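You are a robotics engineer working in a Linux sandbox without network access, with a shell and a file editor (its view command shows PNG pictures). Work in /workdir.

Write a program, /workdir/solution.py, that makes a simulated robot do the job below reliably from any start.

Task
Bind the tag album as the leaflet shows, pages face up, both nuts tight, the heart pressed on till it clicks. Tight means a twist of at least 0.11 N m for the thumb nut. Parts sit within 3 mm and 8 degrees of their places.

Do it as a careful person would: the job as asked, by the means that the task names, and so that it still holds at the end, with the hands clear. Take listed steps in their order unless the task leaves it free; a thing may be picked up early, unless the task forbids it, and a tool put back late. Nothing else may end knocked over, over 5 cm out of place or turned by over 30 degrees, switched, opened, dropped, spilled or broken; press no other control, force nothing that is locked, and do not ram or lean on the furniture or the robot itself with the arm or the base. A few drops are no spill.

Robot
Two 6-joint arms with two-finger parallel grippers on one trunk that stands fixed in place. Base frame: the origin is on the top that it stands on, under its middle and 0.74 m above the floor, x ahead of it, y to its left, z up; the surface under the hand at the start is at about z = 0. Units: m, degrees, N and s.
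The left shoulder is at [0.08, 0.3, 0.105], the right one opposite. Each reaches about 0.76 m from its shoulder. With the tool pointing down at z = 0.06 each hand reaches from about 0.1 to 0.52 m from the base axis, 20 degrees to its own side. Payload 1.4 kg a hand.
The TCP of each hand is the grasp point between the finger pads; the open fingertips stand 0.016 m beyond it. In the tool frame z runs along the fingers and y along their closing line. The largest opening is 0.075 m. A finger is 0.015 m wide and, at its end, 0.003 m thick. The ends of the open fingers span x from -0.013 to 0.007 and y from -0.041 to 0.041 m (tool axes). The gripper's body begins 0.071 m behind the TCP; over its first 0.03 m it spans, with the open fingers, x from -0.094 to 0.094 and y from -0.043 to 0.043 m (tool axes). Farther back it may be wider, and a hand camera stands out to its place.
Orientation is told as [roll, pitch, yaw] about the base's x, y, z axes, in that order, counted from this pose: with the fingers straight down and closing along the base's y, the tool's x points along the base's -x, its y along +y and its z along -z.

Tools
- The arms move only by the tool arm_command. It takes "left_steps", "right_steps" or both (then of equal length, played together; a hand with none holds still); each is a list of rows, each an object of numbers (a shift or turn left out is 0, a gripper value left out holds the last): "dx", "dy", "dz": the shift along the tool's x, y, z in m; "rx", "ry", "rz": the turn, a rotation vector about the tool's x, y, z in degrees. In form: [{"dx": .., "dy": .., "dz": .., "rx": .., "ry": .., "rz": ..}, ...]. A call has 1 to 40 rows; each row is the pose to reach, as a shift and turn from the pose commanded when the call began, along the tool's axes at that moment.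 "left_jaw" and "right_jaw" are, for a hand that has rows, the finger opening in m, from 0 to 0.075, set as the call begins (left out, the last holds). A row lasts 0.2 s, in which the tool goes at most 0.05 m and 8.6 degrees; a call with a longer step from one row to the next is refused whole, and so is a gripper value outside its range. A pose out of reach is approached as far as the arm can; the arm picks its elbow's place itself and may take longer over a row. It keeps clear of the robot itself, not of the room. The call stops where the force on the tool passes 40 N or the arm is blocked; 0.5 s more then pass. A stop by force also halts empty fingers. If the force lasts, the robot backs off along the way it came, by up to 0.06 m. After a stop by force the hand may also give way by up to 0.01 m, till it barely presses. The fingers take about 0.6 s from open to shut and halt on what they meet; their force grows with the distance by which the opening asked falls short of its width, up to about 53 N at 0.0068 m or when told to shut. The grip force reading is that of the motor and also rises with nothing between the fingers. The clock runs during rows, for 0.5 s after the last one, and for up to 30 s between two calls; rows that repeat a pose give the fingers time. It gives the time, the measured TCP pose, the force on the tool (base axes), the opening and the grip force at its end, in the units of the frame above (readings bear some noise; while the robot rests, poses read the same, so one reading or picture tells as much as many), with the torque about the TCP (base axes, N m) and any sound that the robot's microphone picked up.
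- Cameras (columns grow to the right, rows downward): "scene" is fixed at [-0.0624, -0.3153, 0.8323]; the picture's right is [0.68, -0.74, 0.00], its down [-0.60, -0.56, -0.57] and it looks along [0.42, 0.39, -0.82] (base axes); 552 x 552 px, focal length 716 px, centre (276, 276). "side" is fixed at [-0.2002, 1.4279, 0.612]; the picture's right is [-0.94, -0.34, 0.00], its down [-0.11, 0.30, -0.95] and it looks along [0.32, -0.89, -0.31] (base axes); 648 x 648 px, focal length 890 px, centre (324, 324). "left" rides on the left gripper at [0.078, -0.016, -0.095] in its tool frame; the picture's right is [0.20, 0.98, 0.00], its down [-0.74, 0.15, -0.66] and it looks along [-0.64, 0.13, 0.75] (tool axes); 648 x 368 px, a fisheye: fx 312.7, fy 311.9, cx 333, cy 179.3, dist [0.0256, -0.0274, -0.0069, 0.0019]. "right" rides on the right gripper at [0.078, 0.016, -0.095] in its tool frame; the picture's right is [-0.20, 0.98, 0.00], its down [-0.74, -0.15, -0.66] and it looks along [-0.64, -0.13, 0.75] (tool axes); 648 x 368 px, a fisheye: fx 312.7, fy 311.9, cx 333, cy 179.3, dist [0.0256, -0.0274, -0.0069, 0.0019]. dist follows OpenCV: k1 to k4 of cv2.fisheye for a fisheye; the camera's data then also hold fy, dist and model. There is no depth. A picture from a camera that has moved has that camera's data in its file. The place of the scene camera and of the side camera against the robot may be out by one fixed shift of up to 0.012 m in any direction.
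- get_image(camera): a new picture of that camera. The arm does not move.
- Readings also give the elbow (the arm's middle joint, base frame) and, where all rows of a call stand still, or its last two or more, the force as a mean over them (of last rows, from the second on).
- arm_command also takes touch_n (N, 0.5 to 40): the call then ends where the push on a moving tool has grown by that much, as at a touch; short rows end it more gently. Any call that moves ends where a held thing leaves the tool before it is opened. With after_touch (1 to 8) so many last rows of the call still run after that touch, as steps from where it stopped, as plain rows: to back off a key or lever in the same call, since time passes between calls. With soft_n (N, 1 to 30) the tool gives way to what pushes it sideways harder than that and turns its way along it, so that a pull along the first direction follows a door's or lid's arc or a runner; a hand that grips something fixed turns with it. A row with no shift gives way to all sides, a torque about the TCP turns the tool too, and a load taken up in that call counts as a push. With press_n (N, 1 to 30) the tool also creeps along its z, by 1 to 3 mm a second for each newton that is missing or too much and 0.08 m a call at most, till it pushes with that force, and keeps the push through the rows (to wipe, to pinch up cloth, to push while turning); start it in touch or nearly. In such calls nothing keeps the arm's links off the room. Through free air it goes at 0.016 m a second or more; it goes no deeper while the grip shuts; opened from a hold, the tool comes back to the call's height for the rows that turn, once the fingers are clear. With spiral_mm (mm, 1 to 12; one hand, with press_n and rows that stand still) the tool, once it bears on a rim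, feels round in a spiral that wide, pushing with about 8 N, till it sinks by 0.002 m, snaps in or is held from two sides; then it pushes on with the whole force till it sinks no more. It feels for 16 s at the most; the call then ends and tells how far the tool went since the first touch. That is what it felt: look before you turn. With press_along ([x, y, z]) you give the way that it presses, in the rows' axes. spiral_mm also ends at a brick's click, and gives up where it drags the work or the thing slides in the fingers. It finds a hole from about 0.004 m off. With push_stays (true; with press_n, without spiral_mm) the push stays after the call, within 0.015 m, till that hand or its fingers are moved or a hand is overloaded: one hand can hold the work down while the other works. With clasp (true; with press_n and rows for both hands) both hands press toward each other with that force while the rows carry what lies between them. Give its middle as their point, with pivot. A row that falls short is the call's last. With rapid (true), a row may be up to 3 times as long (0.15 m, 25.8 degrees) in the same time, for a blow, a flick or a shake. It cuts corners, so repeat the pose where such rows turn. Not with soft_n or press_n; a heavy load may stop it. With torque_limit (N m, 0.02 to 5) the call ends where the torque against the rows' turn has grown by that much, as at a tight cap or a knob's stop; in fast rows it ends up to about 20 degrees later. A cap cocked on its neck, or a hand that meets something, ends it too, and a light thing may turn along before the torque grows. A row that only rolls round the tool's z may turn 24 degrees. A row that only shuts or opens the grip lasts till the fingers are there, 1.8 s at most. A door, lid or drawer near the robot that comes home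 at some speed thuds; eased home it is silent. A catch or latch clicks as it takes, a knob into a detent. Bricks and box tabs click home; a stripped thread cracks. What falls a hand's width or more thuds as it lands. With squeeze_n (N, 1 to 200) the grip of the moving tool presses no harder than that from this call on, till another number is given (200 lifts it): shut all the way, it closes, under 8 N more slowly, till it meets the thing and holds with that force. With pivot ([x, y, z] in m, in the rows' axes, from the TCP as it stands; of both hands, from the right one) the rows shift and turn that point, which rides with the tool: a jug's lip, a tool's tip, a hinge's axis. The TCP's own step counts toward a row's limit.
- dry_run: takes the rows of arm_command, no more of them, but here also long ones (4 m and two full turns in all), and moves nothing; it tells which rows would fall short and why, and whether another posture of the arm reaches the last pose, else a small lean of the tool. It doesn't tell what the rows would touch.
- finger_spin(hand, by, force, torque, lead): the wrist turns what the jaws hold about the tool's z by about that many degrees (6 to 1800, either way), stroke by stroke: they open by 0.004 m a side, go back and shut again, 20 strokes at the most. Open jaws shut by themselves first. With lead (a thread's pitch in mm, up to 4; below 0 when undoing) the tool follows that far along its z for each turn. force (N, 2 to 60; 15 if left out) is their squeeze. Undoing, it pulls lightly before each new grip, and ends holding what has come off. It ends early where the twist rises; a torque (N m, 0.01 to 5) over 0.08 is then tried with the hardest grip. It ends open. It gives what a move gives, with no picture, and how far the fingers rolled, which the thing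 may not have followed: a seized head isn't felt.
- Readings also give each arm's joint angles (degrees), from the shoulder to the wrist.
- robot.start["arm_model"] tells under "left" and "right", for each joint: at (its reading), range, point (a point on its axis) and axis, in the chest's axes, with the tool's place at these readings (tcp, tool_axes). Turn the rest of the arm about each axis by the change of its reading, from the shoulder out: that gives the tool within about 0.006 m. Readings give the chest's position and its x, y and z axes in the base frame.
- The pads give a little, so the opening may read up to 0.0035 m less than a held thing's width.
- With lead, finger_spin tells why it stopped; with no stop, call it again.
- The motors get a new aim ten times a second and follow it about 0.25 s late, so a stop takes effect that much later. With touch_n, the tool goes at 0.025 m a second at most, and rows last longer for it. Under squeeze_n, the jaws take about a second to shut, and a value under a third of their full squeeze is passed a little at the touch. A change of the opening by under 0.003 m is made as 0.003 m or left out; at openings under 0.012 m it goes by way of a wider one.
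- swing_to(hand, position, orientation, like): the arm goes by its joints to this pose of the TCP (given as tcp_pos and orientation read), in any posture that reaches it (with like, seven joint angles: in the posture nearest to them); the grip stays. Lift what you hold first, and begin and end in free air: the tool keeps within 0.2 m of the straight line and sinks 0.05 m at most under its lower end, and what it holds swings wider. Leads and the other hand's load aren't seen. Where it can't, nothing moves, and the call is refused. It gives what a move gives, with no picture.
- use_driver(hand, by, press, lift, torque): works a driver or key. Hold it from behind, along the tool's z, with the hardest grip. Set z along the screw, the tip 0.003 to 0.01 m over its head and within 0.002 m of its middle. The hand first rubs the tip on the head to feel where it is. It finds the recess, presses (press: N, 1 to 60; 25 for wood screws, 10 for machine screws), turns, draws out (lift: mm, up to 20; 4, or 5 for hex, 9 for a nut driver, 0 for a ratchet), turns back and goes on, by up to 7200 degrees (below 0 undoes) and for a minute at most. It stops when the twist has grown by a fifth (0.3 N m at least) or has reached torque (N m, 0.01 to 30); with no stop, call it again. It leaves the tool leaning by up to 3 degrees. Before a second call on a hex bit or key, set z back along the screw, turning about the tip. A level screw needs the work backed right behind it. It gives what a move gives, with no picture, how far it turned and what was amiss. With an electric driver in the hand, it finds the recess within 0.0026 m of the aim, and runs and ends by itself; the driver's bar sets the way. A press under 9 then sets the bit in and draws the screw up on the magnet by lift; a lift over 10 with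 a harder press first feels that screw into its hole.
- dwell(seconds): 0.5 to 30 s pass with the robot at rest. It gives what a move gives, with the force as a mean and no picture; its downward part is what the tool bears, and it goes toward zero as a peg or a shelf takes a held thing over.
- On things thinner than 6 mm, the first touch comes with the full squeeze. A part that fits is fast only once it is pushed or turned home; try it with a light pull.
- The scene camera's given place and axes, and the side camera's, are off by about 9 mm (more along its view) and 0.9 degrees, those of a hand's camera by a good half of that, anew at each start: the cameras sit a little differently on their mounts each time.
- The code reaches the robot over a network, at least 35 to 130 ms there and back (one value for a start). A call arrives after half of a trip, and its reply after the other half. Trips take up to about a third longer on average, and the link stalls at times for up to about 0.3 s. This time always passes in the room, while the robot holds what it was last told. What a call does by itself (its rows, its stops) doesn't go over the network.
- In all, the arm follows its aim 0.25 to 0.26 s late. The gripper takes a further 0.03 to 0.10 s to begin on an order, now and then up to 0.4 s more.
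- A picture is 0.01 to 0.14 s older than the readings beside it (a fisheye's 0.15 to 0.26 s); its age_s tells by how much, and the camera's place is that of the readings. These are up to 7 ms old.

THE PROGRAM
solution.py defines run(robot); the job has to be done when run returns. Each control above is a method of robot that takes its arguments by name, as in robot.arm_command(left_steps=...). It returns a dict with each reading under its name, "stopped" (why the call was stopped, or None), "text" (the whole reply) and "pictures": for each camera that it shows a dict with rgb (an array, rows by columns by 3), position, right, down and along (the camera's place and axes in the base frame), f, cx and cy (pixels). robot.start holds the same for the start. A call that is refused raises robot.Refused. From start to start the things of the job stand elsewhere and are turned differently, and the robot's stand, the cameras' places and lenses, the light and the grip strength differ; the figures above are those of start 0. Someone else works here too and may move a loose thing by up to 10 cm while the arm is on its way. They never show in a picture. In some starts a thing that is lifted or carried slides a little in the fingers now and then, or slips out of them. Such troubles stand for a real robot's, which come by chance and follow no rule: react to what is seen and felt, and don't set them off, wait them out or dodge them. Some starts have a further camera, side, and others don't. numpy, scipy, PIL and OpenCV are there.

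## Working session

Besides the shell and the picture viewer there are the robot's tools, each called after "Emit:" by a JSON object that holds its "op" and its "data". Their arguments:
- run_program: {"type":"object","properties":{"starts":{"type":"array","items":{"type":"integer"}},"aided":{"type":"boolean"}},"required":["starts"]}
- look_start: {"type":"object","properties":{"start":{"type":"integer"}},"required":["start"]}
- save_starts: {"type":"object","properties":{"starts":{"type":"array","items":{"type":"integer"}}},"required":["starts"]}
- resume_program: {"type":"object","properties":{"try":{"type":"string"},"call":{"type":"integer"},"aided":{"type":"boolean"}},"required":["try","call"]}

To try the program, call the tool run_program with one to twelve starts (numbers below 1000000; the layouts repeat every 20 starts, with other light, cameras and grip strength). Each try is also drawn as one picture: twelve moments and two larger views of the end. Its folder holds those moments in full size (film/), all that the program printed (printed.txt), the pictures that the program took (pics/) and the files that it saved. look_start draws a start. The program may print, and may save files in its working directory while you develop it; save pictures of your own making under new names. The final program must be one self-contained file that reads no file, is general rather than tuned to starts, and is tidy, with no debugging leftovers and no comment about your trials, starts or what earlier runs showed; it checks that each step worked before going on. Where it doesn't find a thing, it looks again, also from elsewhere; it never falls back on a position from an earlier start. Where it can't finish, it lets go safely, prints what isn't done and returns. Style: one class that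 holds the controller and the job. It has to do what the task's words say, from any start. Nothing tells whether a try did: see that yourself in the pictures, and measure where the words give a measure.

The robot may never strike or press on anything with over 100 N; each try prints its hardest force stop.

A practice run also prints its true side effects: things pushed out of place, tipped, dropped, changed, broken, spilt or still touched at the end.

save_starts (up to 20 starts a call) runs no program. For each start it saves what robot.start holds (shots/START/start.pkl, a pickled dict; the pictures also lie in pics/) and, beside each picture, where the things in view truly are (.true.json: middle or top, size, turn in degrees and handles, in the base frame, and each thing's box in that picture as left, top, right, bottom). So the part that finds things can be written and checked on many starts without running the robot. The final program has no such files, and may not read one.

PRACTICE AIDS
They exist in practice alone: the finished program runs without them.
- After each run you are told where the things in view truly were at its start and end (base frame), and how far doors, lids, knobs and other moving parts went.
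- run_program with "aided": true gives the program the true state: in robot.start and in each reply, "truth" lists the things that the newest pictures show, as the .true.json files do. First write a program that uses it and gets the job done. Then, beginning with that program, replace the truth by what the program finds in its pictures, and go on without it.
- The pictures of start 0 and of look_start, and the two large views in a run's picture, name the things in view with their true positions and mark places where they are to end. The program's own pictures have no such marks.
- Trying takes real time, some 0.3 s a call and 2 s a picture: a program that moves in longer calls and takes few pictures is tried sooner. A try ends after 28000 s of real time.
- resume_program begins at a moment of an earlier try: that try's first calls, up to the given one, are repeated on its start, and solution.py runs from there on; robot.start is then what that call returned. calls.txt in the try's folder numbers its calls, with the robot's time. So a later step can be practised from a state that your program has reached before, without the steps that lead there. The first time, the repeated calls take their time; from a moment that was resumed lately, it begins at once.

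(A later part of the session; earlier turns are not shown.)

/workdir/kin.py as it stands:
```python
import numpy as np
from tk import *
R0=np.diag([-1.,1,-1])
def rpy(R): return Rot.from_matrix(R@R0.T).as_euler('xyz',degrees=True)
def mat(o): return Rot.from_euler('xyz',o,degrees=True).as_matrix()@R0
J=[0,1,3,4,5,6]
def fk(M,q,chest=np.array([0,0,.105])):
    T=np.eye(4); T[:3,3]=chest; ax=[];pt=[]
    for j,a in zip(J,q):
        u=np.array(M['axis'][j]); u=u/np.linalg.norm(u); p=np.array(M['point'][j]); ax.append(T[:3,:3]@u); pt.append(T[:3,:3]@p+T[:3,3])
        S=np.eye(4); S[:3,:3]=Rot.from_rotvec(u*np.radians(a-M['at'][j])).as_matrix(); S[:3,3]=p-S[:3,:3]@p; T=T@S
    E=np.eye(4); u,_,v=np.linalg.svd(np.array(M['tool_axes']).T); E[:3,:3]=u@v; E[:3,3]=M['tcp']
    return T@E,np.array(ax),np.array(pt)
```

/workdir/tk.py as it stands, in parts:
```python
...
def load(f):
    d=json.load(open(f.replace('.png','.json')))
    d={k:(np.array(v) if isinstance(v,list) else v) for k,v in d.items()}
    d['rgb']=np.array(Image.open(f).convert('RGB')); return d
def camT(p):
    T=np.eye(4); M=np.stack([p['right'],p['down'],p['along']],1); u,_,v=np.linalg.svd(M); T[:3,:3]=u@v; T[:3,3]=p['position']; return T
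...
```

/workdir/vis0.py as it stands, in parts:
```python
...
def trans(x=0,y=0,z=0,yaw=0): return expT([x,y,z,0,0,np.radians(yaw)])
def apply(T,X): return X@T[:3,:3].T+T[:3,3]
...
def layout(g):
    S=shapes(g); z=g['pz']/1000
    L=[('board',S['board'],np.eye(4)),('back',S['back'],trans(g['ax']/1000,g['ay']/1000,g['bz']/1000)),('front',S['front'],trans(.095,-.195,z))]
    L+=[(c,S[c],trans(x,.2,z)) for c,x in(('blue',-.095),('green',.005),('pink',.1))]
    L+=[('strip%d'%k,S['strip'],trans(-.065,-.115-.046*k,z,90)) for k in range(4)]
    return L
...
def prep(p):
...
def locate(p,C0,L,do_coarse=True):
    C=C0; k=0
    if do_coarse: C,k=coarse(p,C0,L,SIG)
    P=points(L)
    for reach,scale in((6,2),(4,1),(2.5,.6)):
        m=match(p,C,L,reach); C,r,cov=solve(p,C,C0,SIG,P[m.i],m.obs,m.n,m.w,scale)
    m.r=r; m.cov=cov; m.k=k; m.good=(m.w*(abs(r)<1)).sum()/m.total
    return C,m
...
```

View /workdir/v/a.png

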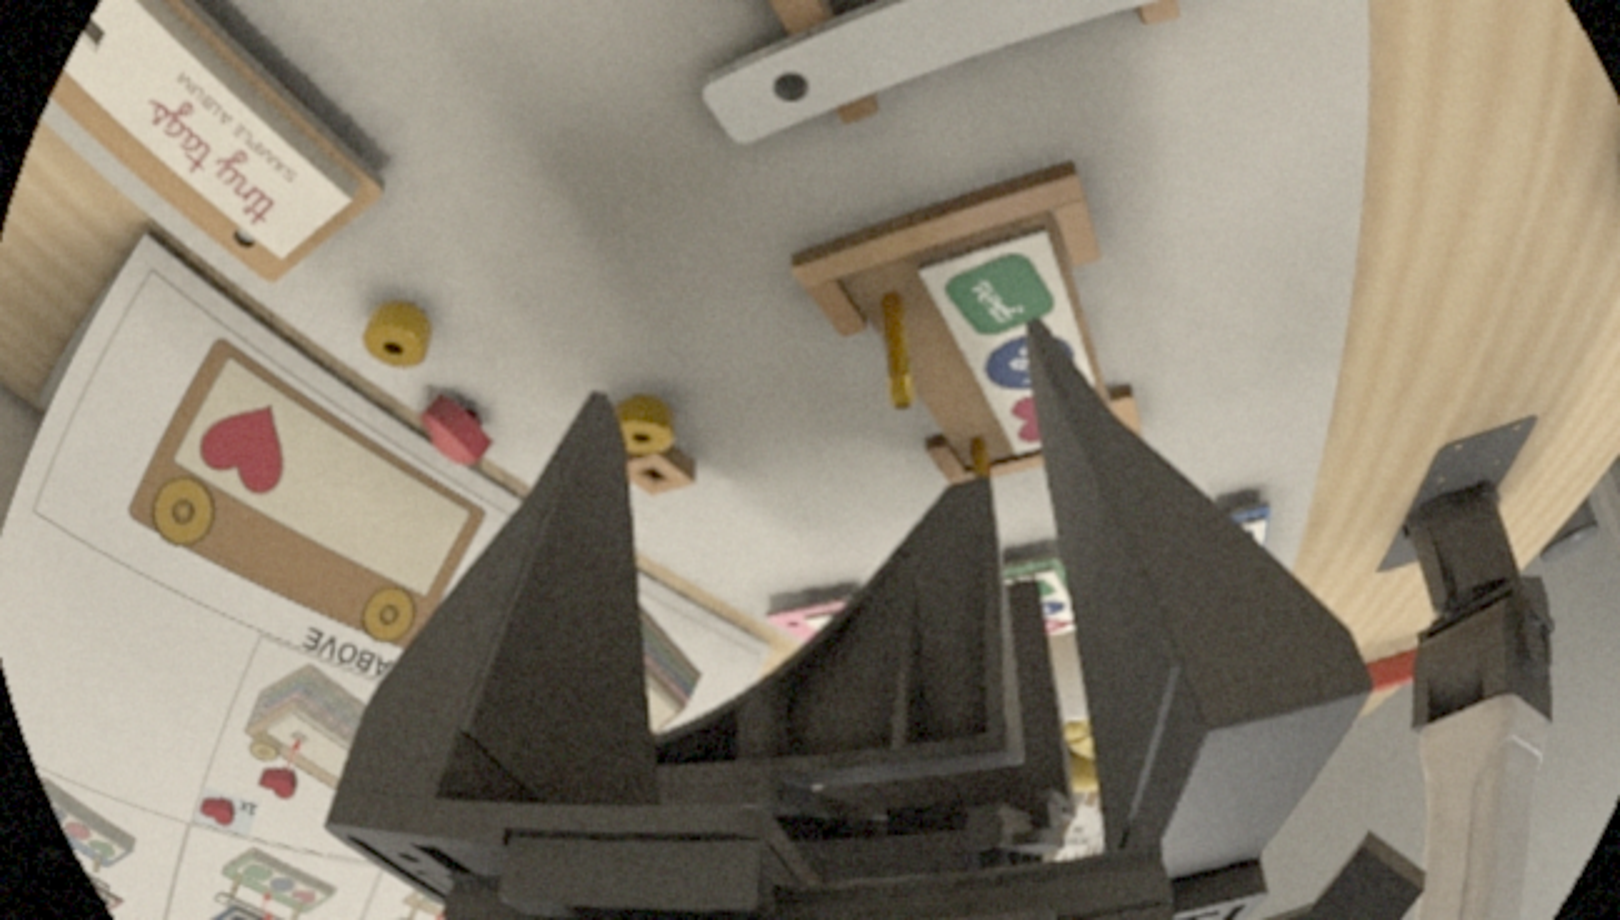

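```bash
cd /workdir; cat > t8.py <<'EOF'
from vis0 import *
from kin import *
import pickle,json
np.set_printoptions(precision=2,suppress=True,linewidth=200)
g=json.load(open('g.json')); L=layout(g); D=pickle.load(open('runs/005_start8/log.pkl','rb')); B=trans(*D['B']); F,mounts=pickle.load(open('fing2.pkl','rb'))
p0=None
for e in D['log']:
    h=e['h']; r=e['r']; pos=(np.array(r[h+'_tcp_pos'])-D['B'])*1e3; s=''
    if e['pic']:
        p=e['pic']; prep(p); C,m=locate(p,np.linalg.inv(B)@camT(p),L); T=C@np.linalg.inv(mounts[8,h])
        s=f"true-read {T[:3,3]*1e3-pos} {rpy(T[:3,:3])-r[h+'_orientation']} tips z {apply(T,np.array([[0,-.038,.016],[0,.038,.016]]))[:,2]*1e3} g{m.good:.2f}"
    print(e['tag'],pos,r[h+'_orientation'],r[h+'_force'][2] if not s or 'push' in e['tag'] else '',s)
EOF
python3 t8.py | sed 's/  */ /g'
```

```text
start [-35.8 -2.9 76.5] [0.1, -0.8, -89.8] true-read [3.26 0.79 0.48] [ 0.84 1.44 -2.38] tips z [60.36 61.61] g0.86
('dy', 1) [-35.2 -2.3 76.4] [0.3, -0.5, -90.2] 0.5 
('dy', 1) [-34. -0.7 76.2] [0.1, -0.4, -89.9] true-read [2.97 0.57 0.37] [ 0.88 1.41 -2.39] tips z [59.93 61.23] g0.85
('dy', 1) [-33.9 -0.8 76. ] [0.1, -0.4, -89.9] 0.6 
('dy', 1) [-33.4 -0.1 75.7] [0.1, -0.3, -89.9] true-read [3.54 0.92 0.71] [ 0.84 1.37 -2.36] tips z [59.79 61.04] g0.87
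('dy', 1) [-33.4 -0.1 75.7] [0.1, -0.3, -89.9] -0.4 
('dy', 1) [-32.3 -0.5 75.6] [0.1, -0.3, -89.9] true-read [3.45 1.01 0.54] [ 0.84 1.39 -2.33] tips z [59.52 60.77] g0.86
('dy', 1) [-31.5 -0.2 75.6] [0.1, -0.3, -89.9] -0.9 
('dy', 1) [-31.1 0.1 75.6] [0.1, -0.3, -89.9] true-read [3.27 1.06 0.6 ] [ 0.81 1.41 -2.35] tips z [59.6 60.8] g0.87
('dy', -1) [-31.1 0.1 75.6] [0.1, -0.3, -89.9] 0.0 
('dy', -1) [-31.7 -0.4 75.6] [0.1, -0.3, -90.0] true-read [3.92 1.56 0.62] [ 0.8 1.42 -2.23] tips z [59.63 60.82] g0.88
('dy', -1) [-31.6 -0.4 75.6] [0.1, -0.3, -90.0] -0.5 
('dy', -1) [-31.8 -0.5 75.7] [0.1, -0.3, -90.0] true-read [3.97 1.73 0.44] [ 0.8 1.42 -2.24] tips z [59.55 60.75] g0.87
('dy', -1) [-31.8 -0.4 75.6] [0.1, -0.3, -90.0] -0.2 
('dy', -1) [-32.6 -0.5 75.7] [0.1, -0.2, -90.1] true-read [4.62 1.95 0.48] [ 0.75 1.37 -2.1 ] tips z [59.62 60.75] g0.88
('dy', -1) [-32.9 -0.7 75.8] [0.1, -0.3, -90.1] -0.5 
('dy', -1) [-33.7 -0.2 74.6] [-0.1, -0.1, -90.1] true-read [4.98 2.52 0.63] [ 0.82 1.45 -2.1 ] tips z [58.76 59.71] g0.87
('dy', -1) [-33.8 0.2 74.4] [-0.1, 0.0, -90.1] -0.7 
('dy', -1) [-34.8 0.2 74.4] [-0.2, 0.1, -90.1] true-read [4.7 2.13 0.17] [ 0.82 1.38 -2.11] tips z [58.16 58.99] g0.86
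('dy', -1) [-36.4 0.5 73.6] [-0.3, 0.2, -90.1] 0.7 
('dy', -1) [-36.4 0.5 73.5] [-0.3, 0.2, -90.1] true-read [4.89 2.12 0.38] [ 0.81 1.43 -2.1 ] tips z [57.55 58.23] g0.85
('dy', 1) [-36.4 0.5 73.5] [-0.3, 0.2, -90.1] -0.1 
('dy', 1) [-36.2 0.8 73.5] [-0.3, 0.2, -90.0] true-read [4.68 1.79 0.39] [ 0.81 1.42 -2.2 ] tips z [57.56 58.24] g0.85
('dy', 1) [-36.2 0.8 73.5] [-0.3, 0.2, -90.0] -0.3 
('dy', 1) [-35.6 -0.3 74.4] [-0.1, 0.0, -90.0] true-read [4.7 1.91 0.47] [ 0.79 1.41 -2.22] tips z [58.42 59.34] g0.84
('dx', 1) [-34.7 0.3 74.3] [-0.1, 0.0, -89.9] 0.2 
('dx', 1) [-34.9 0.3 74.1] [-0.1, 0.0, -89.9] 0.4 
('dx', 1) [-34.9 0.4 74.1] [-0.1, 0.0, -89.9] 0.5 
('dx', 1) [-35. 2.4 73.6] [-0.2, 0.1, -89.9] 0.5 
('dx', 1) [-35.5 2.5 73.3] [-0.3, 0.2, -89.9] 0.9 
('dx', 1) [-36.1 3.4 73.5] [-0.3, 0.2, -89.9] 0.7 
('dx', 1) [-36.8 4.2 73.8] [-0.3, 0.2, -89.9] -0.5 
('dx', 1) [-36.6 5.2 73.3] [-0.3, 0.3, -89.9] 0.5 
('dx', -1) [-36.9 5.3 73.2] [-0.3, 0.3, -89.9] -0.6 
('dx', -1) [-36.7 5.2 73.3] [-0.3, 0.3, -89.9] -0.6 
('dx', -1) [-36.6 5.2 73.3] [-0.3, 0.3, -89.9] -0.9 
('dx', -1) [-36.6 4.2 73.7] [-0.2, 0.2, -89.9] -0.6 
('dx', -1) [-35.9 3.3 75.2] [-0.1, 0.0, -90.0] -0.5 
('dx', -1) [-35.9 3.1 75.2] [-0.1, -0.1, -90.0] -0.1 
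('dx', -1) [-35.3 1.5 75.8] [0.0, -0.2, -90.0] 0.1 
('dx', -1) [-35.3 1.5 75.8] [0.0, -0.2, -90.0] -1.7 
('dx', -1) [-34.8 -0.1 76.5] [0.1, -0.3, -90.0] -1.3 
('dx', -1) [-34.6 -1.2 76.4] [0.1, -0.4, -90.0] 0.2 
('dx', -1) [-34.5 -1. 76.2] [0.1, -0.3, -90.1] -0.4 
('dx', -1) [-34.2 -1.6 75.9] [0.1, -0.3, -90.1] -0.7 
('dx', 1) [-34.1 -1.7 76. ] [0.1, -0.3, -90.1] -0.6 
('dx', 1) [-34. -1.7 76.1] [0.1, -0.3, -90.0] 0.7 
('dx', 1) [-34.4 -0.1 74.9] [-0.1, -0.1, -90.0] 0.4 
('dx', 1) [-35.2 0.8 73.5] [-0.2, 0.1, -90.0] 1.1 
('dz', 1) [-35.3 0.8 73.4] [-0.2, 0.2, -90.0] 0.4 
('dz', 1) [-35.3 0.8 73.4] [-0.2, 0.2, -90.0] 0.0 
('dz', 1) [-35.6 1.2 72.2] [-0.3, 0.2, -90.0] -0.3 
('dz', 1) [-35.3 0.7 71.9] [-0.2, 0.1, -90.0] -0.7 
('dz', 1) [-35.3 0.7 71.8] [-0.2, 0.1, -90.0] -0.1 
('dz', 1) [-34.7 -0. 71.5] [-0.1, -0.1, -90.0] 0.8 
('dz', 1) [-34.6 -0. 70.7] [-0.1, -0.1, -90.0] 1.4 
('dz', 1) [-34.5 -0.2 70.5] [0.0, -0.1, -90.0] 0.7 
('dz', -1) [-34.6 -0.2 70.6] [0.0, -0.1, -90.0] 0.0 
('dz', -1) [-34.6 -0.1 70.6] [-0.1, -0.1, -90.0] 0.5 
('dz', -1) [-34.8 0.2 70.8] [-0.1, 0.0, -90.0] 0.6 
('dz', -1) [-34.8 0.1 70.8] [-0.1, 0.0, -90.0] -0.4 
('dz', -1) [-34.8 0.6 71.8] [-0.1, 0.0, -90.0] -0.5 
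('dz', -1) [-34.7 0.5 71.9] [-0.1, 0.0, -90.0] -0.4 
('dz', -1) [-34.9 -0.1 73.1] [-0.1, 0.0, -90.0] -1.4 
('dz', -1) [-34.9 0.3 73.1] [-0.2, 0.1, -90.0] -0.5 
('dz', -1) [-34.7 -0. 74.6] [-0.1, 0.0, -90.0] -0.7 
('dz', -1) [-35.5 -0.2 74.8] [-0.1, 0.0, -90.0] 0.1 
('dz', -1) [-34.8 0.3 74.9] [-0.1, 0.0, -90.0] -1.0 
('dz', -1) [-35.1 0.5 75.2] [-0.2, 0.1, -90.0] 0.2 
('dz', 1) [-35. 0.2 75.2] [-0.2, 0.1, -90.0] -0.5 
('dz', 1) [-34.9 0.1 75.2] [-0.2, 0.1, -90.0] 0.3 
('dz', 1) [-35.1 -0.1 74.6] [-0.2, 0.1, -90.0] -1.6 
('dz', 1) [-35.1 -0.1 74.7] [-0.1, 0.0, -90.0] -0.2 
('rz', 1) [-35.1 -0.1 74.7] [-0.1, 0.0, -90.0] -0.3 
('rz', 1) [-34.8 -0. 74.6] [-0.1, 0.0, -90.3] true-read [4.4 1.9 0.49] [ 0.77 1.42 -2.13] tips z [58.65 59.54] g0.86
('rz', 1) [-34.6 0.1 74.6] [-0.1, 0.0, -90.5] 0.0 
('rz', 1) [-34.9 -0.5 74.6] [-0.1, 0.0, -90.9] true-read [4.81 2.4 0.47] [ 0.76 1.43 -1.92] tips z [58.64 59.52] g0.85
('rz', 1) [-34.6 -0.1 74.5] [-0.1, 0.0, -90.8] -0.1 
('rz', 1) [-34.8 0.5 73.9] [-0.2, 0.1, -91.5] true-read [5.06 1.41 1.14] [ 0.83 1.37 -1.87] tips z [58.63 59.47] g0.86
('rz', 1) [-34.8 0.7 73.7] [-0.3, 0.2, -91.4] 0.1 
('rz', 1) [-35.3 0.8 73.2] [-0.2, 0.1, -92.1] true-read [5.11 2.55 0.32] [ 0.7 1.5 -2.08] tips z [57.19 57.86] g0.85
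('rz', -1) [-35.1 1.5 74.7] [-0.3, 0.3, -91.9] -1.1 
('rz', -1) [-34.9 1.2 74.8] [-0.3, 0.2, -92.0] true-read [4.8 1.85 0.55] [ 0.83 1.37 -2.13] tips z [59.01 59.71] g0.84
('rz', -1) [-34.5 -0. 74.2] [0.0, -0.1, -91.6] 0.4 
('rz', -1) [-35. 0.4 74.3] [-0.1, 0.0, -91.2] true-read [4.73 2.08 0.57] [ 0.76 1.43 -2.21] tips z [58.44 59.31] g0.84
('rz', -1) [-35. 0.3 74.3] [-0.1, 0.0, -91.2] 0.7 
('rz', -1) [-35.4 0.4 74.2] [-0.2, 0.1, -91.0] true-read [4.78 2.32 0.72] [ 0.82 1.38 -2.18] tips z [58.52 59.34] g0.86
('rz', -1) [-35.2 -0.4 75.8] [-0.1, -0.1, -90.7] 1.2 
('rz', -1) [-34.7 0.4 75.8] [0.0, -0.1, -90.4] true-read [4.22 1.57 0.48] [ 0.73 1.43 -2.25] tips z [59.8 60.77] g0.85
('rz', -1) [-34.4 0.8 75.7] [0.0, -0.1, -89.9] 0.5 
('rz', -1) [-35. 0.5 75.7] [0.0, -0.1, -89.8] true-read [4.09 1.45 0.53] [ 0.76 1.41 -2.28] tips z [59.73 60.74] g0.85
('rz', -1) [-35. 0.6 75.7] [0.0, -0.1, -89.6] 0.4 
('rz', -1) [-34.6 0.7 76. ] [0.0, -0.2, -89.0] true-read [3.39 0.96 0.64] [ 0.82 1.45 -2.45] tips z [60.11 61.19] g0.86
('rz', 1) [-35.1 0.4 76.2] [0.0, -0.2, -89.1] 0.0 
('rz', 1) [-35. 0.1 76.1] [0.0, -0.2, -89.1] true-read [3.94 1.39 0.52] [ 0.84 1.4 -2.32] tips z [60.07 61.19] g0.87
('rz', 1) [-34.9 -0.1 76. ] [0.0, -0.2, -89.5] 0.1 
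('rz', 1) [-34.8 -0.2 75.9] [0.0, -0.2, -89.7] true-read [4.17 1.63 0.52] [ 0.85 1.41 -2.23] tips z [59.86 60.98] g0.87
dwell [-34.9 -0.1 75.9] [0.0, -0.2, -89.7] 0.8 
dwell [-34.9 -0.1 75.8] [0.0, -0.2, -89.7] 0.1 
dwell [-34.9 -0. 75.8] [0.0, -0.2, -89.7] -0.2 
dwell [-35. -0. 75.7] [0.0, -0.2, -89.7] 0.9 
above [-29.9 104.2 44.4] [-0.2, 0.2, -89.8] true-read [3.52 1.53 1.16] [ 0.54 1.33 -2.34] tips z [29.34 29.79] g0.89
touch [-30.1 104.8 26.9] [0.1, -0.1, -89.9] true-read [3.55 1.61 1.24] [ 0.58 1.35 -2.4 ] tips z [11.69 12.6 ] g0.91
push [-30.1 104.6 26.7] [0.2, -0.1, -89.9] 2.1 true-read [3.55 1.81 1.42] [ 0.49 1.35 -2.4 ] tips z [11.67 12.58] g0.91
push [-30.1 104.4 26.6] [0.2, -0.1, -89.9] 3.6 true-read [3.55 2.02 1.51] [ 0.49 1.35 -2.39] tips z [11.66 12.57] g0.91
push [-29.9 104.7 26.4] [0.2, -0.2, -89.9] 4.2 true-read [3.36 1.72 1.69] [ 0.49 1.45 -2.39] tips z [11.64 12.55] g0.91
push [-29.7 104.7 26.2] [0.2, -0.2, -89.9] 7.3 true-read [3.14 1.73 1.89] [ 0.51 1.42 -2.39] tips z [11.62 12.56] g0.91
unpush [-30. 104.4 26.5] [0.2, -0.2, -89.9] 4.9 
unpush [-30. 104.4 26.6] [0.2, -0.2, -89.9] 2.6 true-read [3.44 2.04 1.52] [ 0.51 1.42 -2.39] tips z [11.65 12.6 ] g0.91
unpush [-29.8 104.8 26.7] [0.2, -0.2, -89.9] 0.5 
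unpush [-30. 105. 26.9] [0.2, -0.1, -89.9] 0.8 true-read [3.48 1.43 1.25] [ 0.52 1.31 -2.38] tips z [11.68 12.63] g0.91
unpush [-30.2 105.5 27. ] [0.1, -0.1, -89.9] -0.7 
unpush [-31. 104.9 29.5] [-0.2, 0.1, -90.1] 1.0 true-read [3.87 2.2 0.1 ] [ 0.66 1.32 -2.2 ] tips z [13.3 13.91] g0.92
unpush [-30.6 104.6 31.1] [-0.1, 0.1, -90.1] -0.2 
unpush [-30.4 105.1 32.3] [-0.3, 0.2, -90.0] -0.8 true-read [3.77 1.55 1.1 ] [ 0.63 1.36 -2.38] tips z [17.19 17.63] g0.90
pose [-20. 29.3 71.2] [-0.2, -0.1, -0.2] true-read [ 0.55 2.22 -0.31] [ 1.36 -0.77 -2.49] tips z [54.13 55.66] g0.90
see [ 7.8 -113. 95.8] [1.8, -17.8, 63.0] true-read [ 1.02 -2.86 -0.74] [-1.83 1.56 1.48] tips z [79.71 79.68] g0.90
```

```bash
cd /workdir; cat > solution.py <<'EOF'
import numpy as np, time, pickle
from scipy.spatial.transform import Rotation as Rot
R0=np.diag([-1.,1,-1]); J=[0,1,3,4,5,6]
def rpy(R): return Rot.from_matrix(R@R0.T).as_euler('xyz',degrees=True)
def mat(o): return Rot.from_euler('xyz',o,degrees=True).as_matrix()@R0
def fk(M,q,chest=np.array([0,0,.105])):
    T=np.eye(4); T[:3,3]=chest
    for j,a in zip(J,q):
        u=np.array(M['axis'][j]); u=u/np.linalg.norm(u); p=np.array(M['point'][j])
        S=np.eye(4); S[:3,:3]=Rot.from_rotvec(u*np.radians(a-M['at'][j])).as_matrix(); S[:3,3]=p-S[:3,:3]@p; T=T@S
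    E=np.eye(4); u,_,v=np.linalg.svd(np.array(M['tool_axes']).T); E[:3,:3]=u@v; E[:3,3]=M['tcp']
    return T@E
def row(D): return dict(zip(('dx','dy','dz','rx','ry','rz'),map(float,np.r_[D[:3,3],Rot.from_matrix(D[:3,:3]).as_rotvec(degrees=True)])))
def run(robot):
    log=[]; rng=np.random.default_rng(0); inv=np.linalg.inv
    tr={t['name']:t for t in robot.start['truth']}
    fc=np.array(tr['album front cover']['centre']); B=np.array([fc[0]-0.095,fc[1]+0.195,0])
    for h,yaw,lean in(('left',-90,0),('right',90,15)):
        M=robot.start['arm_model'][h]
        T0=np.eye(4); T0[:3,:3]=Rot.from_euler('ZY',[yaw,-lean],degrees=True).as_matrix()@R0; T0[:3,3]=B+[-0.025,0,0.075]
        robot.swing_to(hand=h,position=T0[:3,3].tolist(),orientation=rpy(T0[:3,:3]).tolist()); r=robot.dwell(seconds=.5); cmd=T0
        q=np.array(r[h+'_joint angles'])[J]; F=inv(fk(M,q))
        dq=lambda a:F@fk(M,q+a*np.array([1,1,-1,1,1,2]))
        for name,amps in(('direct',[0,0,0]),('side',[.8,.8,.6,.4,.2,0,0]),('side2',[.8,.8,0,0,0]),('dither',[.7,-.6,.5,-.4,.3,-.2,.1,0,0]),('dither2',[.6,.6,-.45,-.45,.35,.35,-.25,-.25,.18,.18,-.1,-.1,0,0])):
            for k in range(8):
                T=T0.copy(); T[:3,3]+=rng.uniform(-.0015,.0015,3); T[:3,:3]=Rot.from_euler('z',rng.uniform(-.5,.5),degrees=True).as_matrix()@T[:3,:3]
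                r=robot.arm_command(**{h+'_steps':[row(inv(cmd)@T@dq(a)) for a in amps]}); cmd=T
                g=robot.get_image(camera=h)['pictures'][h]
                log.append(dict(h=h,tag=name,T=T,r={k:v for k,v in r.items() if k not in('pictures','truth')},pic=g))
        robot.swing_to(hand=h,position=[.3,.3 if h=='left' else -.3,.15],orientation=[0,0,0])
    pickle.dump(dict(B=B,log=log,model=robot.start['arm_model']),open('log.pkl','wb'))
EOF
cat > t9.py <<'EOF'
from vis0 import *
from kin import *
import pickle,json,sys,glob
np.set_printoptions(precision=2,suppress=True,linewidth=200)
g=json.load(open('g.json')); L=layout(g); F,mounts=pickle.load(open('fing2.pkl','rb'))
for f in glob.glob(f'runs/{sys.argv[1]}_start*/log.pkl'):
    s=int(f.split('start')[1].split('/')[0]); D=pickle.load(open(f,'rb')); B=trans(*D['B']); res={}
    for e in D['log']:
        h=e['h']; r=e['r']; p=e['pic']; prep(p); C,m=locate(p,np.linalg.inv(B)@camT(p),L); T=B@C@np.linalg.inv(mounts[s,h]); Tc=e['T']
        res.setdefault((h,e['tag']),[]).append(np.r_[(np.array(r[h+'_tcp_pos'])-Tc[:3,3])*1e3,(T[:3,3]-Tc[:3,3])*1e3,Rot.from_matrix(T[:3,:3]@Tc[:3,:3].T).as_rotvec(degrees=True)])
    for k,v in res.items():
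        v=np.array(v); print(s,k,'read',v[:,:3].mean(0),v[:,:3].std(0),'true std',v[:,3:].std(0))
EOF
```

```text
(no output)
```

Emit:
{"op": "run_program", "data": {"starts": [8,0], "aided": true}}

```text
start 8: the program ran to its end; ended at 180 s after 166 calls; force stops 0; side effects: none; picture: runs/006_start8/film.png
truly, at the start (base frame, m): spine strip middle [0.257, -0.095, 0.021], turned 0.0 degrees; album page middle [0.327, 0.22, 0.022], turned -90.0 degrees; spine strip middle [0.257, -0.141, 0.021], turned 0.0 degrees; album page middle [0.227, 0.22, 0.022], turned -90.0 degrees; spine strip middle [0.257, -0.187, 0.021], turned 0.0 degrees; album page middle [0.422, 0.22, 0.022], turned -90.0 degrees; spine strip middle [0.257, -0.233, 0.021], turned 0.0 degrees; album front cover middle [0.417, -0.175, 0.023], turned -90.0 degrees; thumb nut middle [0.397, -0.006, 0.017], turned -129.0 degrees; thumb nut middle [0.433, -0.08, 0.017], turned -164.0 degrees; heart brad middle [0.454, -0.033, 0.018], turned -125.0 degrees; folded teal t-shirt middle [0.282, -0.384, 0.03], turned -89.0 degrees; yellow t-shirt middle [0.314, 0.433, 0.037], its own corners (two of the hem, then the upper outer ends) [[0.328, 0.384, 0.005], [0.268, 0.402, 0.006], [0.227, 0.431, 0.005], [0.327, 0.468, 0.006]], the middle of its top edge [0.268, 0.415, 0.051], 18% lying open; folded teal t-shirt middle [0.288, -0.379, 0.01], turned -91.0 degrees; t-shirt basket middle [0.302, 0.43, 0.033], turned 0.0 degrees; album kit board middle [0.322, 0.02, 0.01], turned -90.0 degrees
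truly, at the end (base frame, m): spine strip middle [0.257, -0.095, 0.021], turned 0.0 degrees; album page middle [0.327, 0.22, 0.022], turned -90.0 degrees; spine strip middle [0.257, -0.141, 0.021], turned 0.0 degrees; album page middle [0.227, 0.22, 0.022], turned -90.0 degrees; spine strip middle [0.257, -0.187, 0.021], turned 0.0 degrees; album page middle [0.422, 0.22, 0.022], turned -90.0 degrees; spine strip middle [0.257, -0.233, 0.021], turned 0.0 degrees; album front cover middle [0.417, -0.175, 0.023], turned -90.0 degrees; thumb nut middle [0.397, -0.006, 0.017], turned -129.0 degrees; thumb nut middle [0.433, -0.08, 0.017], turned -164.0 degrees; heart brad middle [0.454, -0.033, 0.018], turned -125.0 degrees; folded teal t-shirt middle [0.282, -0.384, 0.03], turned -89.0 degrees; folded teal t-shirt middle [0.288, -0.379, 0.01], turned -91.0 degrees; yellow t-shirt middle [0.314, 0.433, 0.037], its own corners (two of the hem, then the upper outer ends) [[0.328, 0.384, 0.005], [0.268, 0.402, 0.006], [0.227, 0.431, 0.005], [0.327, 0.468, 0.006]], the middle of its top edge [0.268, 0.415, 0.051], 18% lying open; t-shirt basket middle [0.302, 0.43, 0.033], turned 0.0 degrees; album back cover middle [0.287, 0.02, 0.029], turned -90.0 degrees

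start 0: the program ran to its end; ended at 189 s after 166 calls; force stops 0; side effects: none; picture: runs/006_start0/film.png
truly, at the start (base frame, m): spine strip middle [0.307, -0.045, 0.021], turned 0.0 degrees; album page middle [0.377, 0.27, 0.022], turned -90.0 degrees; spine strip middle [0.307, -0.091, 0.021], turned 0.0 degrees; album page middle [0.277, 0.27, 0.022], turned -90.0 degrees; spine strip middle [0.307, -0.137, 0.021], turned 0.0 degrees; album page middle [0.472, 0.27, 0.022], turned -90.0 degrees; spine strip middle [0.307, -0.183, 0.021], turned 0.0 degrees; album front cover middle [0.467, -0.125, 0.023], turned -90.0 degrees; thumb nut middle [0.415, -0.004, 0.017], turned -146.0 degrees; thumb nut middle [0.505, 0.083, 0.017], turned 89.0 degrees; heart brad middle [0.417, 0.07, 0.018], turned 41.0 degrees; folded teal t-shirt middle [0.332, -0.334, 0.03], turned -89.0 degrees; folded teal t-shirt middle [0.338, -0.329, 0.01], turned -91.0 degrees; yellow t-shirt middle [0.364, 0.483, 0.037], its own corners (two of the hem, then the upper outer ends) [[0.378, 0.434, 0.005], [0.318, 0.452, 0.006], [0.277, 0.481, 0.005], [0.377, 0.518, 0.006]], the middle of its top edge [0.318, 0.465, 0.051], 18% lying open; t-shirt basket middle [0.352, 0.48, 0.033], turned 0.0 degrees; album kit board middle [0.372, 0.07, 0.01], turned -90.0 degrees
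truly, at the end (base frame, m): spine strip middle [0.307, -0.045, 0.021], turned 0.0 degrees; album page middle [0.377, 0.27, 0.022], turned -90.0 degrees; spine strip middle [0.307, -0.091, 0.021], turned 0.0 degrees; album page middle [0.277, 0.27, 0.022], turned -90.0 degrees; spine strip middle [0.307, -0.137, 0.021], turned 0.0 degrees; album page middle [0.472, 0.27, 0.022], turned -90.0 degrees; spine strip middle [0.307, -0.183, 0.021], turned 0.0 degrees; album front cover middle [0.467, -0.125, 0.023], turned -90.0 degrees; thumb nut middle [0.415, -0.004, 0.017], turned -146.0 degrees; thumb nut middle [0.505, 0.083, 0.017], turned 89.0 degrees; heart brad middle [0.417, 0.07, 0.018], turned 41.0 degrees; folded teal t-shirt middle [0.332, -0.334, 0.03], turned -89.0 degrees; folded teal t-shirt middle [0.338, -0.329, 0.01], turned -91.0 degrees; yellow t-shirt middle [0.364, 0.483, 0.037], its own corners (two of the hem, then the upper outer ends) [[0.378, 0.434, 0.005], [0.318, 0.452, 0.006], [0.277, 0.481, 0.005], [0.377, 0.518, 0.006]], the middle of its top edge [0.318, 0.465, 0.051], 18% lying open; t-shirt basket middle [0.352, 0.48, 0.033], turned 0.0 degrees; album back cover middle [0.337, 0.07, 0.029], turned -90.0 degrees
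```

```bash
cd /workdir; python3 t9.py 006
```

```text
0 ('left', 'direct') read [ 0.15 -0.48 -0.03] [0.57 0.52 1.09] true std [0.91 0.72 1.12 0.08 0.09 0.17]
0 ('left', 'side') read [-0.65 -0.42 -2.05] [0.27 0.25 0.43] true std [0.26 0.27 0.46 0.08 0.08 0.13]
0 ('left', 'side2') read [-0.45 -0.54 -1.95] [0.38 0.28 0.35] true std [0.45 0.26 0.37 0.06 0.08 0.1 ]
0 ('left', 'dither') read [-0.28 -0.16 -0.63] [0.25 0.29 0.65] true std [0.28 0.19 0.69 0.05 0.08 0.08]
0 ('left', 'dither2') read [ 0.27 -0.27 -0.74] [0.42 0.26 0.62] true std [0.3  0.4  0.64 0.05 0.08 0.06]
0 ('right', 'direct') read [-0.22  0.86  0.96] [0.49 0.42 1.53] true std [0.69 0.46 1.62 0.2  0.14 0.13]
0 ('right', 'side') read [-0.99  0.33 -1.8 ] [0.25 0.33 1.09] true std [0.28 0.37 1.2  0.09 0.08 0.11]
0 ('right', 'side2') read [-1.34  0.28 -2.12] [0.56 0.51 1.65] true std [0.51 0.48 1.74 0.19 0.1  0.09]
0 ('right', 'dither') read [0.08 0.31 0.81] [0.39 0.31 0.77] true std [0.35 0.27 0.85 0.11 0.11 0.06]
0 ('right', 'dither2') read [-0.52 -0.29 -0.6 ] [0.42 0.3  0.67] true std [0.6  0.21 0.7  0.08 0.08 0.1 ]
8 ('left', 'direct') read [-0.28 -0.52  0.51] [0.54 0.78 1.1 ] true std [0.72 0.78 1.09 0.1  0.07 0.15]
8 ('left', 'side') read [-0.74 -0.7  -0.91] [0.62 0.32 0.88] true std [0.54 0.41 0.9  0.1  0.15 0.16]
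8 ('left', 'side2') read [-0.7  -0.77 -1.75] [0.21 0.58 0.68] true std [0.16 0.61 0.71 0.12 0.09 0.09]
8 ('left', 'dither') read [ 0.25 -0.04 -1.08] [0.21 0.43 0.42] true std [0.3  0.35 0.44 0.1  0.09 0.13]
8 ('left', 'dither2') read [-0.02 -0.05 -0.72] [0.38 0.3  0.58] true std [0.36 0.31 0.59 0.05 0.07 0.1 ]
8 ('right', 'direct') read [-0.88  0.26 -0.93] [0.34 0.6  0.96] true std [0.5  0.76 1.04 0.12 0.08 0.12]
8 ('right', 'side') read [-0.74  0.33 -1.05] [0.31 0.42 0.57] true std [0.28 0.38 0.63 0.04 0.1  0.11]
8 ('right', 'side2') read [-0.55  0.43 -1.82] [0.36 0.34 0.46] true std [0.39 0.34 0.5  0.05 0.05 0.12]
8 ('right', 'dither') read [-0.22 -0.02 -0.59] [0.51 0.39 0.48] true std [0.46 0.4  0.48 0.06 0.06 0.09]
8 ('right', 'dither2') read [-0.05 -0.28 -0.43] [0.34 0.37 0.65] true std [0.27 0.43 0.65 0.13 0.07 0.07]
```

```bash
cd /workdir; cat > solution.py <<'EOF'
import numpy as np, time, pickle
from scipy.spatial.transform import Rotation as Rot
R0=np.diag([-1.,1,-1]); J=[0,1,3,4,5,6]
def rpy(R): return Rot.from_matrix(R@R0.T).as_euler('xyz',degrees=True)
def row(D): return dict(zip(('dx','dy','dz','rx','ry','rz'),map(float,np.r_[D[:3,3],Rot.from_matrix(D[:3,:3]).as_rotvec(degrees=True)])))
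def pose(p,yaw,lean=0,side=0):
    T=np.eye(4); T[:3,:3]=Rot.from_euler('ZYX',[yaw,-lean,side],degrees=True).as_matrix()@R0; T[:3,3]=p; return T
def run(robot):
    inv=np.linalg.inv; h='left'
    T0=pose([.22,.3,.12],-90); robot.swing_to(hand=h,position=T0[:3,3].tolist(),orientation=rpy(T0[:3,:3]).tolist())
    for y in(.37,.32,.27,.22):
        for yaw,lean,side,dy,dx in((-90,0,0,0,0),(-90,0,0,0,.01),(-90,0,0,0,-.006),(-90,0,5,0,0),(-90,0,-5,0,0),(-90,15,0,0,0),(-90,-15,0,0,0),(-90,0,0,.02,0),(-90,0,0,-.02,0),(90,0,0,0,0)):
            rows=[row(inv(T0)@pose([.177+dx,y+dy,z],yaw,lean,side)) for z in(.12,.09,.06,.045,.03)]
            print(y,yaw,lean,side,dy,dx,robot.dry_run(left_steps=rows)['text'][:230])
    print(robot.dry_run(left_steps=rows))
    tr={t['name']:t for t in robot.start['truth']}; print(tr['album leaflet'])
    for p in([.37,.25,.2],[.37,.12,.2],[.37,.02,.17]):
        T0=pose(p,0,55); robot.swing_to(hand=h,position=T0[:3,3].tolist(),orientation=rpy(T0[:3,:3]).tolist()); robot.dwell(seconds=.5); robot.get_image(camera=h)
EOF
```

```text
(no output)
```

Emit:
{"op": "run_program", "data": {"starts": [4], "aided": true}}

```text
start 4: the program ran to its end; ended at 14 s after 51 calls; force stops 0; side effects: none; picture: runs/007_start4/film.png
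truly, at the start (base frame, m): spine strip middle [0.207, 0.005, 0.021], turned 0.0 degrees; album page middle [0.277, 0.32, 0.022], turned -90.0 degrees; spine strip middle [0.207, -0.041, 0.021], turned 0.0 degrees; album page middle [0.177, 0.32, 0.022], turned -90.0 degrees; spine strip middle [0.207, -0.087, 0.021], turned 0.0 degrees; album page middle [0.372, 0.32, 0.022], turned -90.0 degrees; spine strip middle [0.207, -0.133, 0.021], turned 0.0 degrees; album front cover middle [0.367, -0.075, 0.023], turned -90.0 degrees; thumb nut middle [0.336, 0.147, 0.017], turned 89.0 degrees; thumb nut middle [0.311, 0.101, 0.017], turned 81.0 degrees; heart brad middle [0.409, 0.044, 0.018], turned 2.0 degrees; folded teal t-shirt middle [0.232, -0.284, 0.03], turned -89.0 degrees; folded teal t-shirt middle [0.238, -0.279, 0.01], turned -91.0 degrees; album leaflet middle [0.549, 0.112, 0.133], turned -89.0 degrees; album kit board middle [0.272, 0.12, 0.01], turned -90.0 degrees; album back cover middle [0.237, 0.12, 0.029], turned -90.0 degrees
truly, at the end (base frame, m): spine strip middle [0.207, 0.005, 0.021], turned 0.0 degrees; album page middle [0.277, 0.32, 0.022], turned -90.0 degrees; spine strip middle [0.207, -0.041, 0.021], turned 0.0 degrees; album page middle [0.177, 0.32, 0.022], turned -90.0 degrees; spine strip middle [0.207, -0.087, 0.021], turned 0.0 degrees; album page middle [0.372, 0.32, 0.022], turned -90.0 degrees; spine strip middle [0.207, -0.133, 0.021], turned 0.0 degrees; album front cover middle [0.367, -0.075, 0.023], turned -90.0 degrees; thumb nut middle [0.336, 0.147, 0.017], turned 89.0 degrees; thumb nut middle [0.311, 0.101, 0.017], turned 81.0 degrees; heart brad middle [0.409, 0.044, 0.018], turned 2.0 degrees; folded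 teal t-shirt middle [0.232, -0.284, 0.03], turned -89.0 degrees; folded teal t-shirt middle [0.238, -0.279, 0.01], turned -91.0 degrees; album kit board middle [0.272, 0.12, 0.01], turned -90.0 degrees; album leaflet middle [0.549, 0.112, 0.133], turned -89.0 degrees; album back cover middle [0.237, 0.12, 0.029], turned -90.0 degrees
 'album page', 'centre': [0.277, 0.32, 0.022], 'size': [0.112, 0.056, 0.007], 'yaw': -90.0, 'tilt': 0, 'foot_top_z': [0.019, 0.025]}, {'name': 'spine strip', 'centre': [0.207, -0.041, 0.021], 'size': [0.112, 0.016, 0.004], 'yaw': 0.0, 'tilt': 0, 'foot_top_z': [0.019, 0.023]}, {'name': 'album page', 'centre': [0.177, 0.32, 0.022], 'size': [0.112, 0.056, 0.007], 'yaw': -90.0, 'tilt': 0, 'foot_top_z': [0.019, 0.025]}, {'name': 'spine strip', 'centre': [0.207, -0.087, 0.021], 'size': [0.112, 0.016, 0.004], 'yaw': 0.0, 'tilt': 0, 'foot_top_z': [0.019, 0.023]}, {'name': 'album page', 'centre': [0.372, 0.32, 0.022], 'size': [0.112, 0.056, 0.007], 'yaw': -90.0, 'tilt': 0, 'foot_top_z': [0.019, 0.025]}, {'name': 'spine strip', 'centre': [0.207, -0.133, 0.021], 'size': [0.112, 0.016, 0.004], 'yaw': 0.0, 'tilt': 0, 'foot_top_z': [0.019, 0.023]}, {'name': 'album front cover', 'centre': [0.367, -0.075, 0.023], 'size': [0.112, 0.056, 0.009], 'yaw': -90.0, 'tilt': 0, 'foot_top_z': [0.019, 0.028]}, {'name': 'thumb nut', 'centre': [0.336, 0.147, 0.017], 'size': [0.02, 0.02, 0.012], 'yaw': 89.0, 'tilt': 0, 'foot_top_z': [0.011, 0.023]}, {'name': 'thumb nut', 'centre': [0.311, 0.101, 0.017], 'size': [0.02, 0.02, 0.012], 'yaw': 81.0, 'tilt': 0, 'foot_top_z': [0.011, 0.023]}, {'name': 'heart brad', 'centre': [0.409, 0.044, 0.018], 'size': [0.028, 0.024, 0.014], 'yaw': 2.0, 'tilt': 26, 'foot_top_z': [0.006, 0.029]}, {'name': 'folded teal t-shirt', 'centre': [0.232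, -0.284, 0.03], 'size': [0.18, 0.199, 0.02], 'yaw': -89.0, 'tilt': 0, 'foot_top_z': [0.02, 0.041]}, {'name': 'folded teal t-shirt', 'centre': [0.238, -0.279, 0.01], 'size': [0.18, 0.199, 0.02], 'yaw': -91.0, 'tilt': 0, 'foot_top_z': [-0.002, 0.022]}, {'name': 'album back cover', 'centre': [0.237, 0.12, 0.029], 'size': [0.112, 0.056, 0.038], 'yaw': -90.0, 'tilt': 0, 'foot_top_z': [0.011, 0.048]}, {'name': 'album kit board', 'centre': [0.272, 0.12, 0.01], 'size': [0.56, 0.3, 0.02], 'yaw': -90.0, 'tilt': 0, 'foot_top_z': [0.0, 0.02]}, {'name': 'yellow t-shirt', 'centre': [0.264, 0.533, 0.037], 'corners': [[0.166, 0.53, 0.008], [0.29, 0.44, 0.007], [0.338, 0.56, 0.07], [0.276, 0.621, 0.014]], 'top_z': 0.104, 'own_corners': [[0.278, 0.484, 0.005], [0.218, 0.502, 0.006], [0.177, 0.531, 0.005], [0.277, 0.568, 0.006]], 'lies_open': 0.18, 'neck': [0.218, 0.515, 0.051]}], 'pictures': {}}
{'name': 'album leaflet', 'centre': [0.549, 0.112, 0.133], 'size': [0.42, 0.193, 0.265], 'yaw': -89.0, 'tilt': 0, 'foot_top_z': [0.0, 0.265]}
```

```bash
cd /workdir; cat runs/007_start4/printed.txt | cut -c1-250; python3 -c "
from tk import *
import json
o=[]
for s in range(20):
    for c in('side','scene'):
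        p=load(f'shots/{s}/pics/000_{c}.png')
    T=[t for c in('side','scene','left','right') for t in json.load(open(f'shots/{s}/pics/000_{c}.true.json'))['things']]
    b=[t for t in T if t['name']=='album front cover'][0]['centre']; l=[t for t in T if t['name']=='album leaflet']
    if l: print(s,np.round(np.array(l[0]['centre'])-[b[0]-.095,b[1]+.195,0],3),l[0]['yaw'],l[0]['size'])
"
```

```text
0.37 -90 0 0 0 0 left hand would fall short: row 3, 4, 5 (row 3: the arm would meet the robot's body; short by 0.029 m and 0.0 degrees; no clear posture reaches the last pose from here; it does with the tool turned by [0.0, 15.0, 0.0] degrees abou
0.37 -90 0 0 0 0.01 left hand would fall short: row 3, 4, 5 (row 3: the arm would meet the robot's body; short by 0.009 m and 0.0 degrees; no clear posture reaches the last pose from here; it does with the tool turned by [0.0, 15.0, 0.0] degrees abou
0.37 -90 0 0 0 -0.006 left hand would fall short: row 2, 3, 4, 5 (row 2: the arm would meet the robot's body; short by 0.006 m and 0.0 degrees; no clear posture reaches the last pose from here; it does with the tool turned by [0.0, 30.0, 0.0] degrees
0.37 -90 0 5 0 0 left hand would fall short: row 2, 3, 4, 5 (row 2: the arm would meet the robot's body; short by 0.008 m and 0.0 degrees; no clear posture reaches the last pose from here; it does with the tool turned by [0.0, 30.0, 0.0] degrees a
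0.37 -90 0 -5 0 0 left hand would fall short: row 3, 4, 5 (row 3: the arm would meet the robot's body; short by 0.016 m and 0.0 degrees; no clear posture reaches the last pose from here; it does with the tool turned by [0.0, 15.0, 0.0] degrees abou
0.37 -90 15 0 0 0 left hand would fall short: row 1, 2, 3, 4, 5 (row 1: joint 4 at its end (1 is at the shoulder); short by 0.015 m and 3.0 degrees; no clear posture reaches the last pose from here; it does with the tool turned by [0.0, 14.0, -4.0]
0.37 -90 -15 0 0 0 left hand would fall short: row 2, 3, 4, 5 (row 2: the arm would meet the robot's body; short by 0.017 m and 0.0 degrees; no clear posture reaches the last pose from here; it does with the tool turned by [0.0, 14.0, 4.0] degrees a
0.37 -90 0 0 0.02 0 left hand would fall short: row 3, 4, 5 (row 3: the arm would meet the robot's body; short by 0.024 m and 0.0 degrees; no clear posture reaches the last pose from here; it does with the tool turned by [0.0, 15.0, 0.0] degrees abou
0.37 -90 0 0 -0.02 0 left hand would fall short: row 2, 3, 4, 5 (row 2: the arm would meet the robot's body; short by 0.004 m and 0.0 degrees; no clear posture reaches the last pose from here; it does with the tool turned by [0.0, 15.0, 0.0] degrees 
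0.37 90 0 0 0 0 every row is in reach
0.32 -90 0 0 0 0 left hand would fall short: row 3, 4, 5 (row 3: the arm would meet the robot's body; short by 0.032 m and 0.0 degrees; no clear posture reaches the last pose from here; it does with the tool turned by [0.0, 15.0, 0.0] degrees abou
0.32 -90 0 0 0 0.01 left hand would fall short: row 3, 4, 5 (row 3: the arm would meet the robot's body; short by 0.004 m and 0.0 degrees; no clear posture reaches the last pose from here; it does with the tool turned by [0.0, 15.0, 0.0] degrees abou
0.32 -90 0 0 0 -0.006 left hand would fall short: row 2, 3, 4, 5 (row 2: the arm would meet the robot's body; short by 0.019 m and 0.0 degrees; no clear posture reaches the last pose from here; it does with the tool turned by [0.0, 30.0, 0.0] degrees
0.32 -90 0 5 0 0 left hand would fall short: row 2, 3, 4, 5 (row 2: the arm would meet the robot's body; short by 0.011 m and 0.0 degrees; no clear posture reaches the last pose from here; it does with the tool turned by [0.0, 30.0, 0.0] degrees a
0.32 -90 0 -5 0 0 left hand would fall short: row 3, 4, 5 (row 3: the arm would meet the robot's body; short by 0.019 m and 0.0 degrees; no clear posture reaches the last pose from here; it does with the tool turned by [0.0, 15.0, 0.0] degrees abou
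0.32 -90 15 0 0 0 left hand would fall short: row 3, 4, 5 (row 3: the arm would meet the robot's body; short by 0.03 m and 0.0 degrees; no clear posture reaches the last pose from here; it does with the tool turned by [0.0, 14.0, -4.0] degrees abou
0.32 -90 -15 0 0 0 left hand would fall short: row 3, 4, 5 (row 3: the arm would meet the robot's body; short by 0.033 m and 0.0 degrees; no clear posture reaches the last pose from here; it does with the tool turned by [0.0, 14.0, 4.0] degrees abou
0.32 -90 0 0 0.02 0 left hand would fall short: row 2, 3, 4, 5 (row 2: the arm would meet the robot's body; short by 0.005 m and 0.0 degrees; no clear posture reaches the last pose from here; it does with the tool turned by [0.0, 15.0, 0.0] degrees a
0.32 -90 0 0 -0.02 0 left hand would fall short: row 3, 4, 5 (row 3: the arm would meet the robot's body; short by 0.028 m and 0.0 degrees; no clear posture reaches the last pose from here; it does with the tool turned by [0.0, 15.0, 0.0] degrees abo
0.32 90 0 0 0 0 left hand would fall short: row 3, 4, 5 (row 3: the arm would meet the robot's body; short by 0.028 m and 0.0 degrees; no clear posture reaches the last pose from here; it does with the tool turned by [-11.0, 11.0, 0.0] degrees ab
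0.27 -90 0 0 0 0 left hand would fall short: row 3, 4, 5 (row 3: the arm would meet the robot's body; short by 0.02 m and 0.0 degrees; no clear posture reaches the last pose from here; it does with the tool turned by [0.0, 15.0, 0.0] degrees about
0.27 -90 0 0 0 0.01 every row is in reach
0.27 -90 0 0 0 -0.006 left hand would fall short: row 2, 3, 4, 5 (row 2: the arm would meet the robot's body; short by 0.005 m and 0.0 degrees; no clear posture reaches the last pose from here; it does with the tool turned by [0.0, 15.0, 0.0] degrees
0.27 -90 0 5 0 0 left hand would fall short: row 3, 4, 5 (row 3: the arm would meet the robot's body; short by 0.031 m and 0.0 degrees; no clear posture reaches the last pose from here; it does with the tool turned by [0.0, 15.0, 0.0] degrees abou
0.27 -90 0 -5 0 0 left hand would fall short: row 4, 5 (row 4: the arm would meet the robot's body; short by 0.018 m and 0.0 degrees; no clear posture reaches the last pose from here; it does with the tool turned by [0.0, 15.0, 0.0] degrees about t
0.27 -90 15 0 0 0 left hand would fall short: row 3, 4, 5 (row 3: the arm would meet the robot's body; short by 0.033 m and 0.0 degrees; no clear posture reaches the last pose from here; it does with the tool turned by [0.0, 14.0, -4.0] degrees abo
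0.27 -90 -15 0 0 0 left hand would fall short: row 4, 5 (row 4: the arm would meet the robot's body; short by 0.01 m and 0.0 degrees; another posture of the arm reaches the last pose)
0.27 -90 0 0 0.02 0 left hand would fall short: row 3, 4, 5 (row 3: the arm would meet the robot's body; short by 0.026 m and 0.0 degrees; no clear posture reaches the last pose from here; it does with the tool turned by [0.0, 15.0, 0.0] degrees abou
0.27 -90 0 0 -0.02 0 every row is in reach
0.27 90 0 0 0 0 left hand would fall short: row 2, 3, 4, 5 (row 2: the arm would meet the robot's body; short by 0.005 m and 0.0 degrees; no clear posture reaches the last pose from here; it does with the tool turned by [0.0, 15.0, 0.0] degrees a
0.22 -90 0 0 0 0 every row is in reach
0.22 -90 0 0 0 0.01 every row is in reach
0.22 -90 0 0 0 -0.006 every row is in reach
0.22 -90 0 5 0 0 every row is in reach
0.22 -90 0 -5 0 0 every row is in reach
0.22 -90 15 0 0 0 every row is in reach
0.22 -90 -15 0 0 0 every row is in reach
0.22 -90 0 0 0.02 0 every row is in reach
0.22 -90 0 0 -0.02 0 every row is in reach
0.22 90 0 0 0 0 left hand would fall short: row 3, 4, 5 (row 3: the arm would meet the robot's body; short by 0.025 m and 0.0 degrees; no clear posture reaches the last pose from here; it does with the tool turned by [0.0, 15.0, 0.0] degrees abou
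{'stopped': None, 'text': "left hand would fall short: row 3, 4, 5 (row 3: the arm would meet the robot's body; short by 0.025 m and 0.0 degrees; no clear posture reaches the last pose from here; it does with the tool turned by [0.0, 15.0, 0.0] degre
{'name': 'album leaflet', 'centre': [0.549, 0.112, 0.133], 'size': [0.42, 0.193, 0.265], 'yaw': -89.0, 'tilt': 0, 'foot_top_z': [0.0, 0.265]}
1 [0.273 0.042 0.133] -90.0 [0.42, 0.193, 0.265]
2 [ 0.273 -0.035  0.133] -88.0 [0.42, 0.193, 0.265]
4 [ 0.277 -0.008  0.133] -89.0 [0.42, 0.193, 0.265]
5 [ 0.27  -0.     0.133] -90.0 [0.42, 0.193, 0.265]
9 [ 0.267 -0.007  0.133] -90.0 [0.42, 0.193, 0.265]
12 [ 0.264 -0.016  0.133] -90.0 [0.42, 0.193, 0.265]
17 [0.271 0.013 0.133] -91.0 [0.42, 0.193, 0.265]
19 [ 0.271 -0.072  0.133] -89.0 [0.42, 0.193, 0.265]
```

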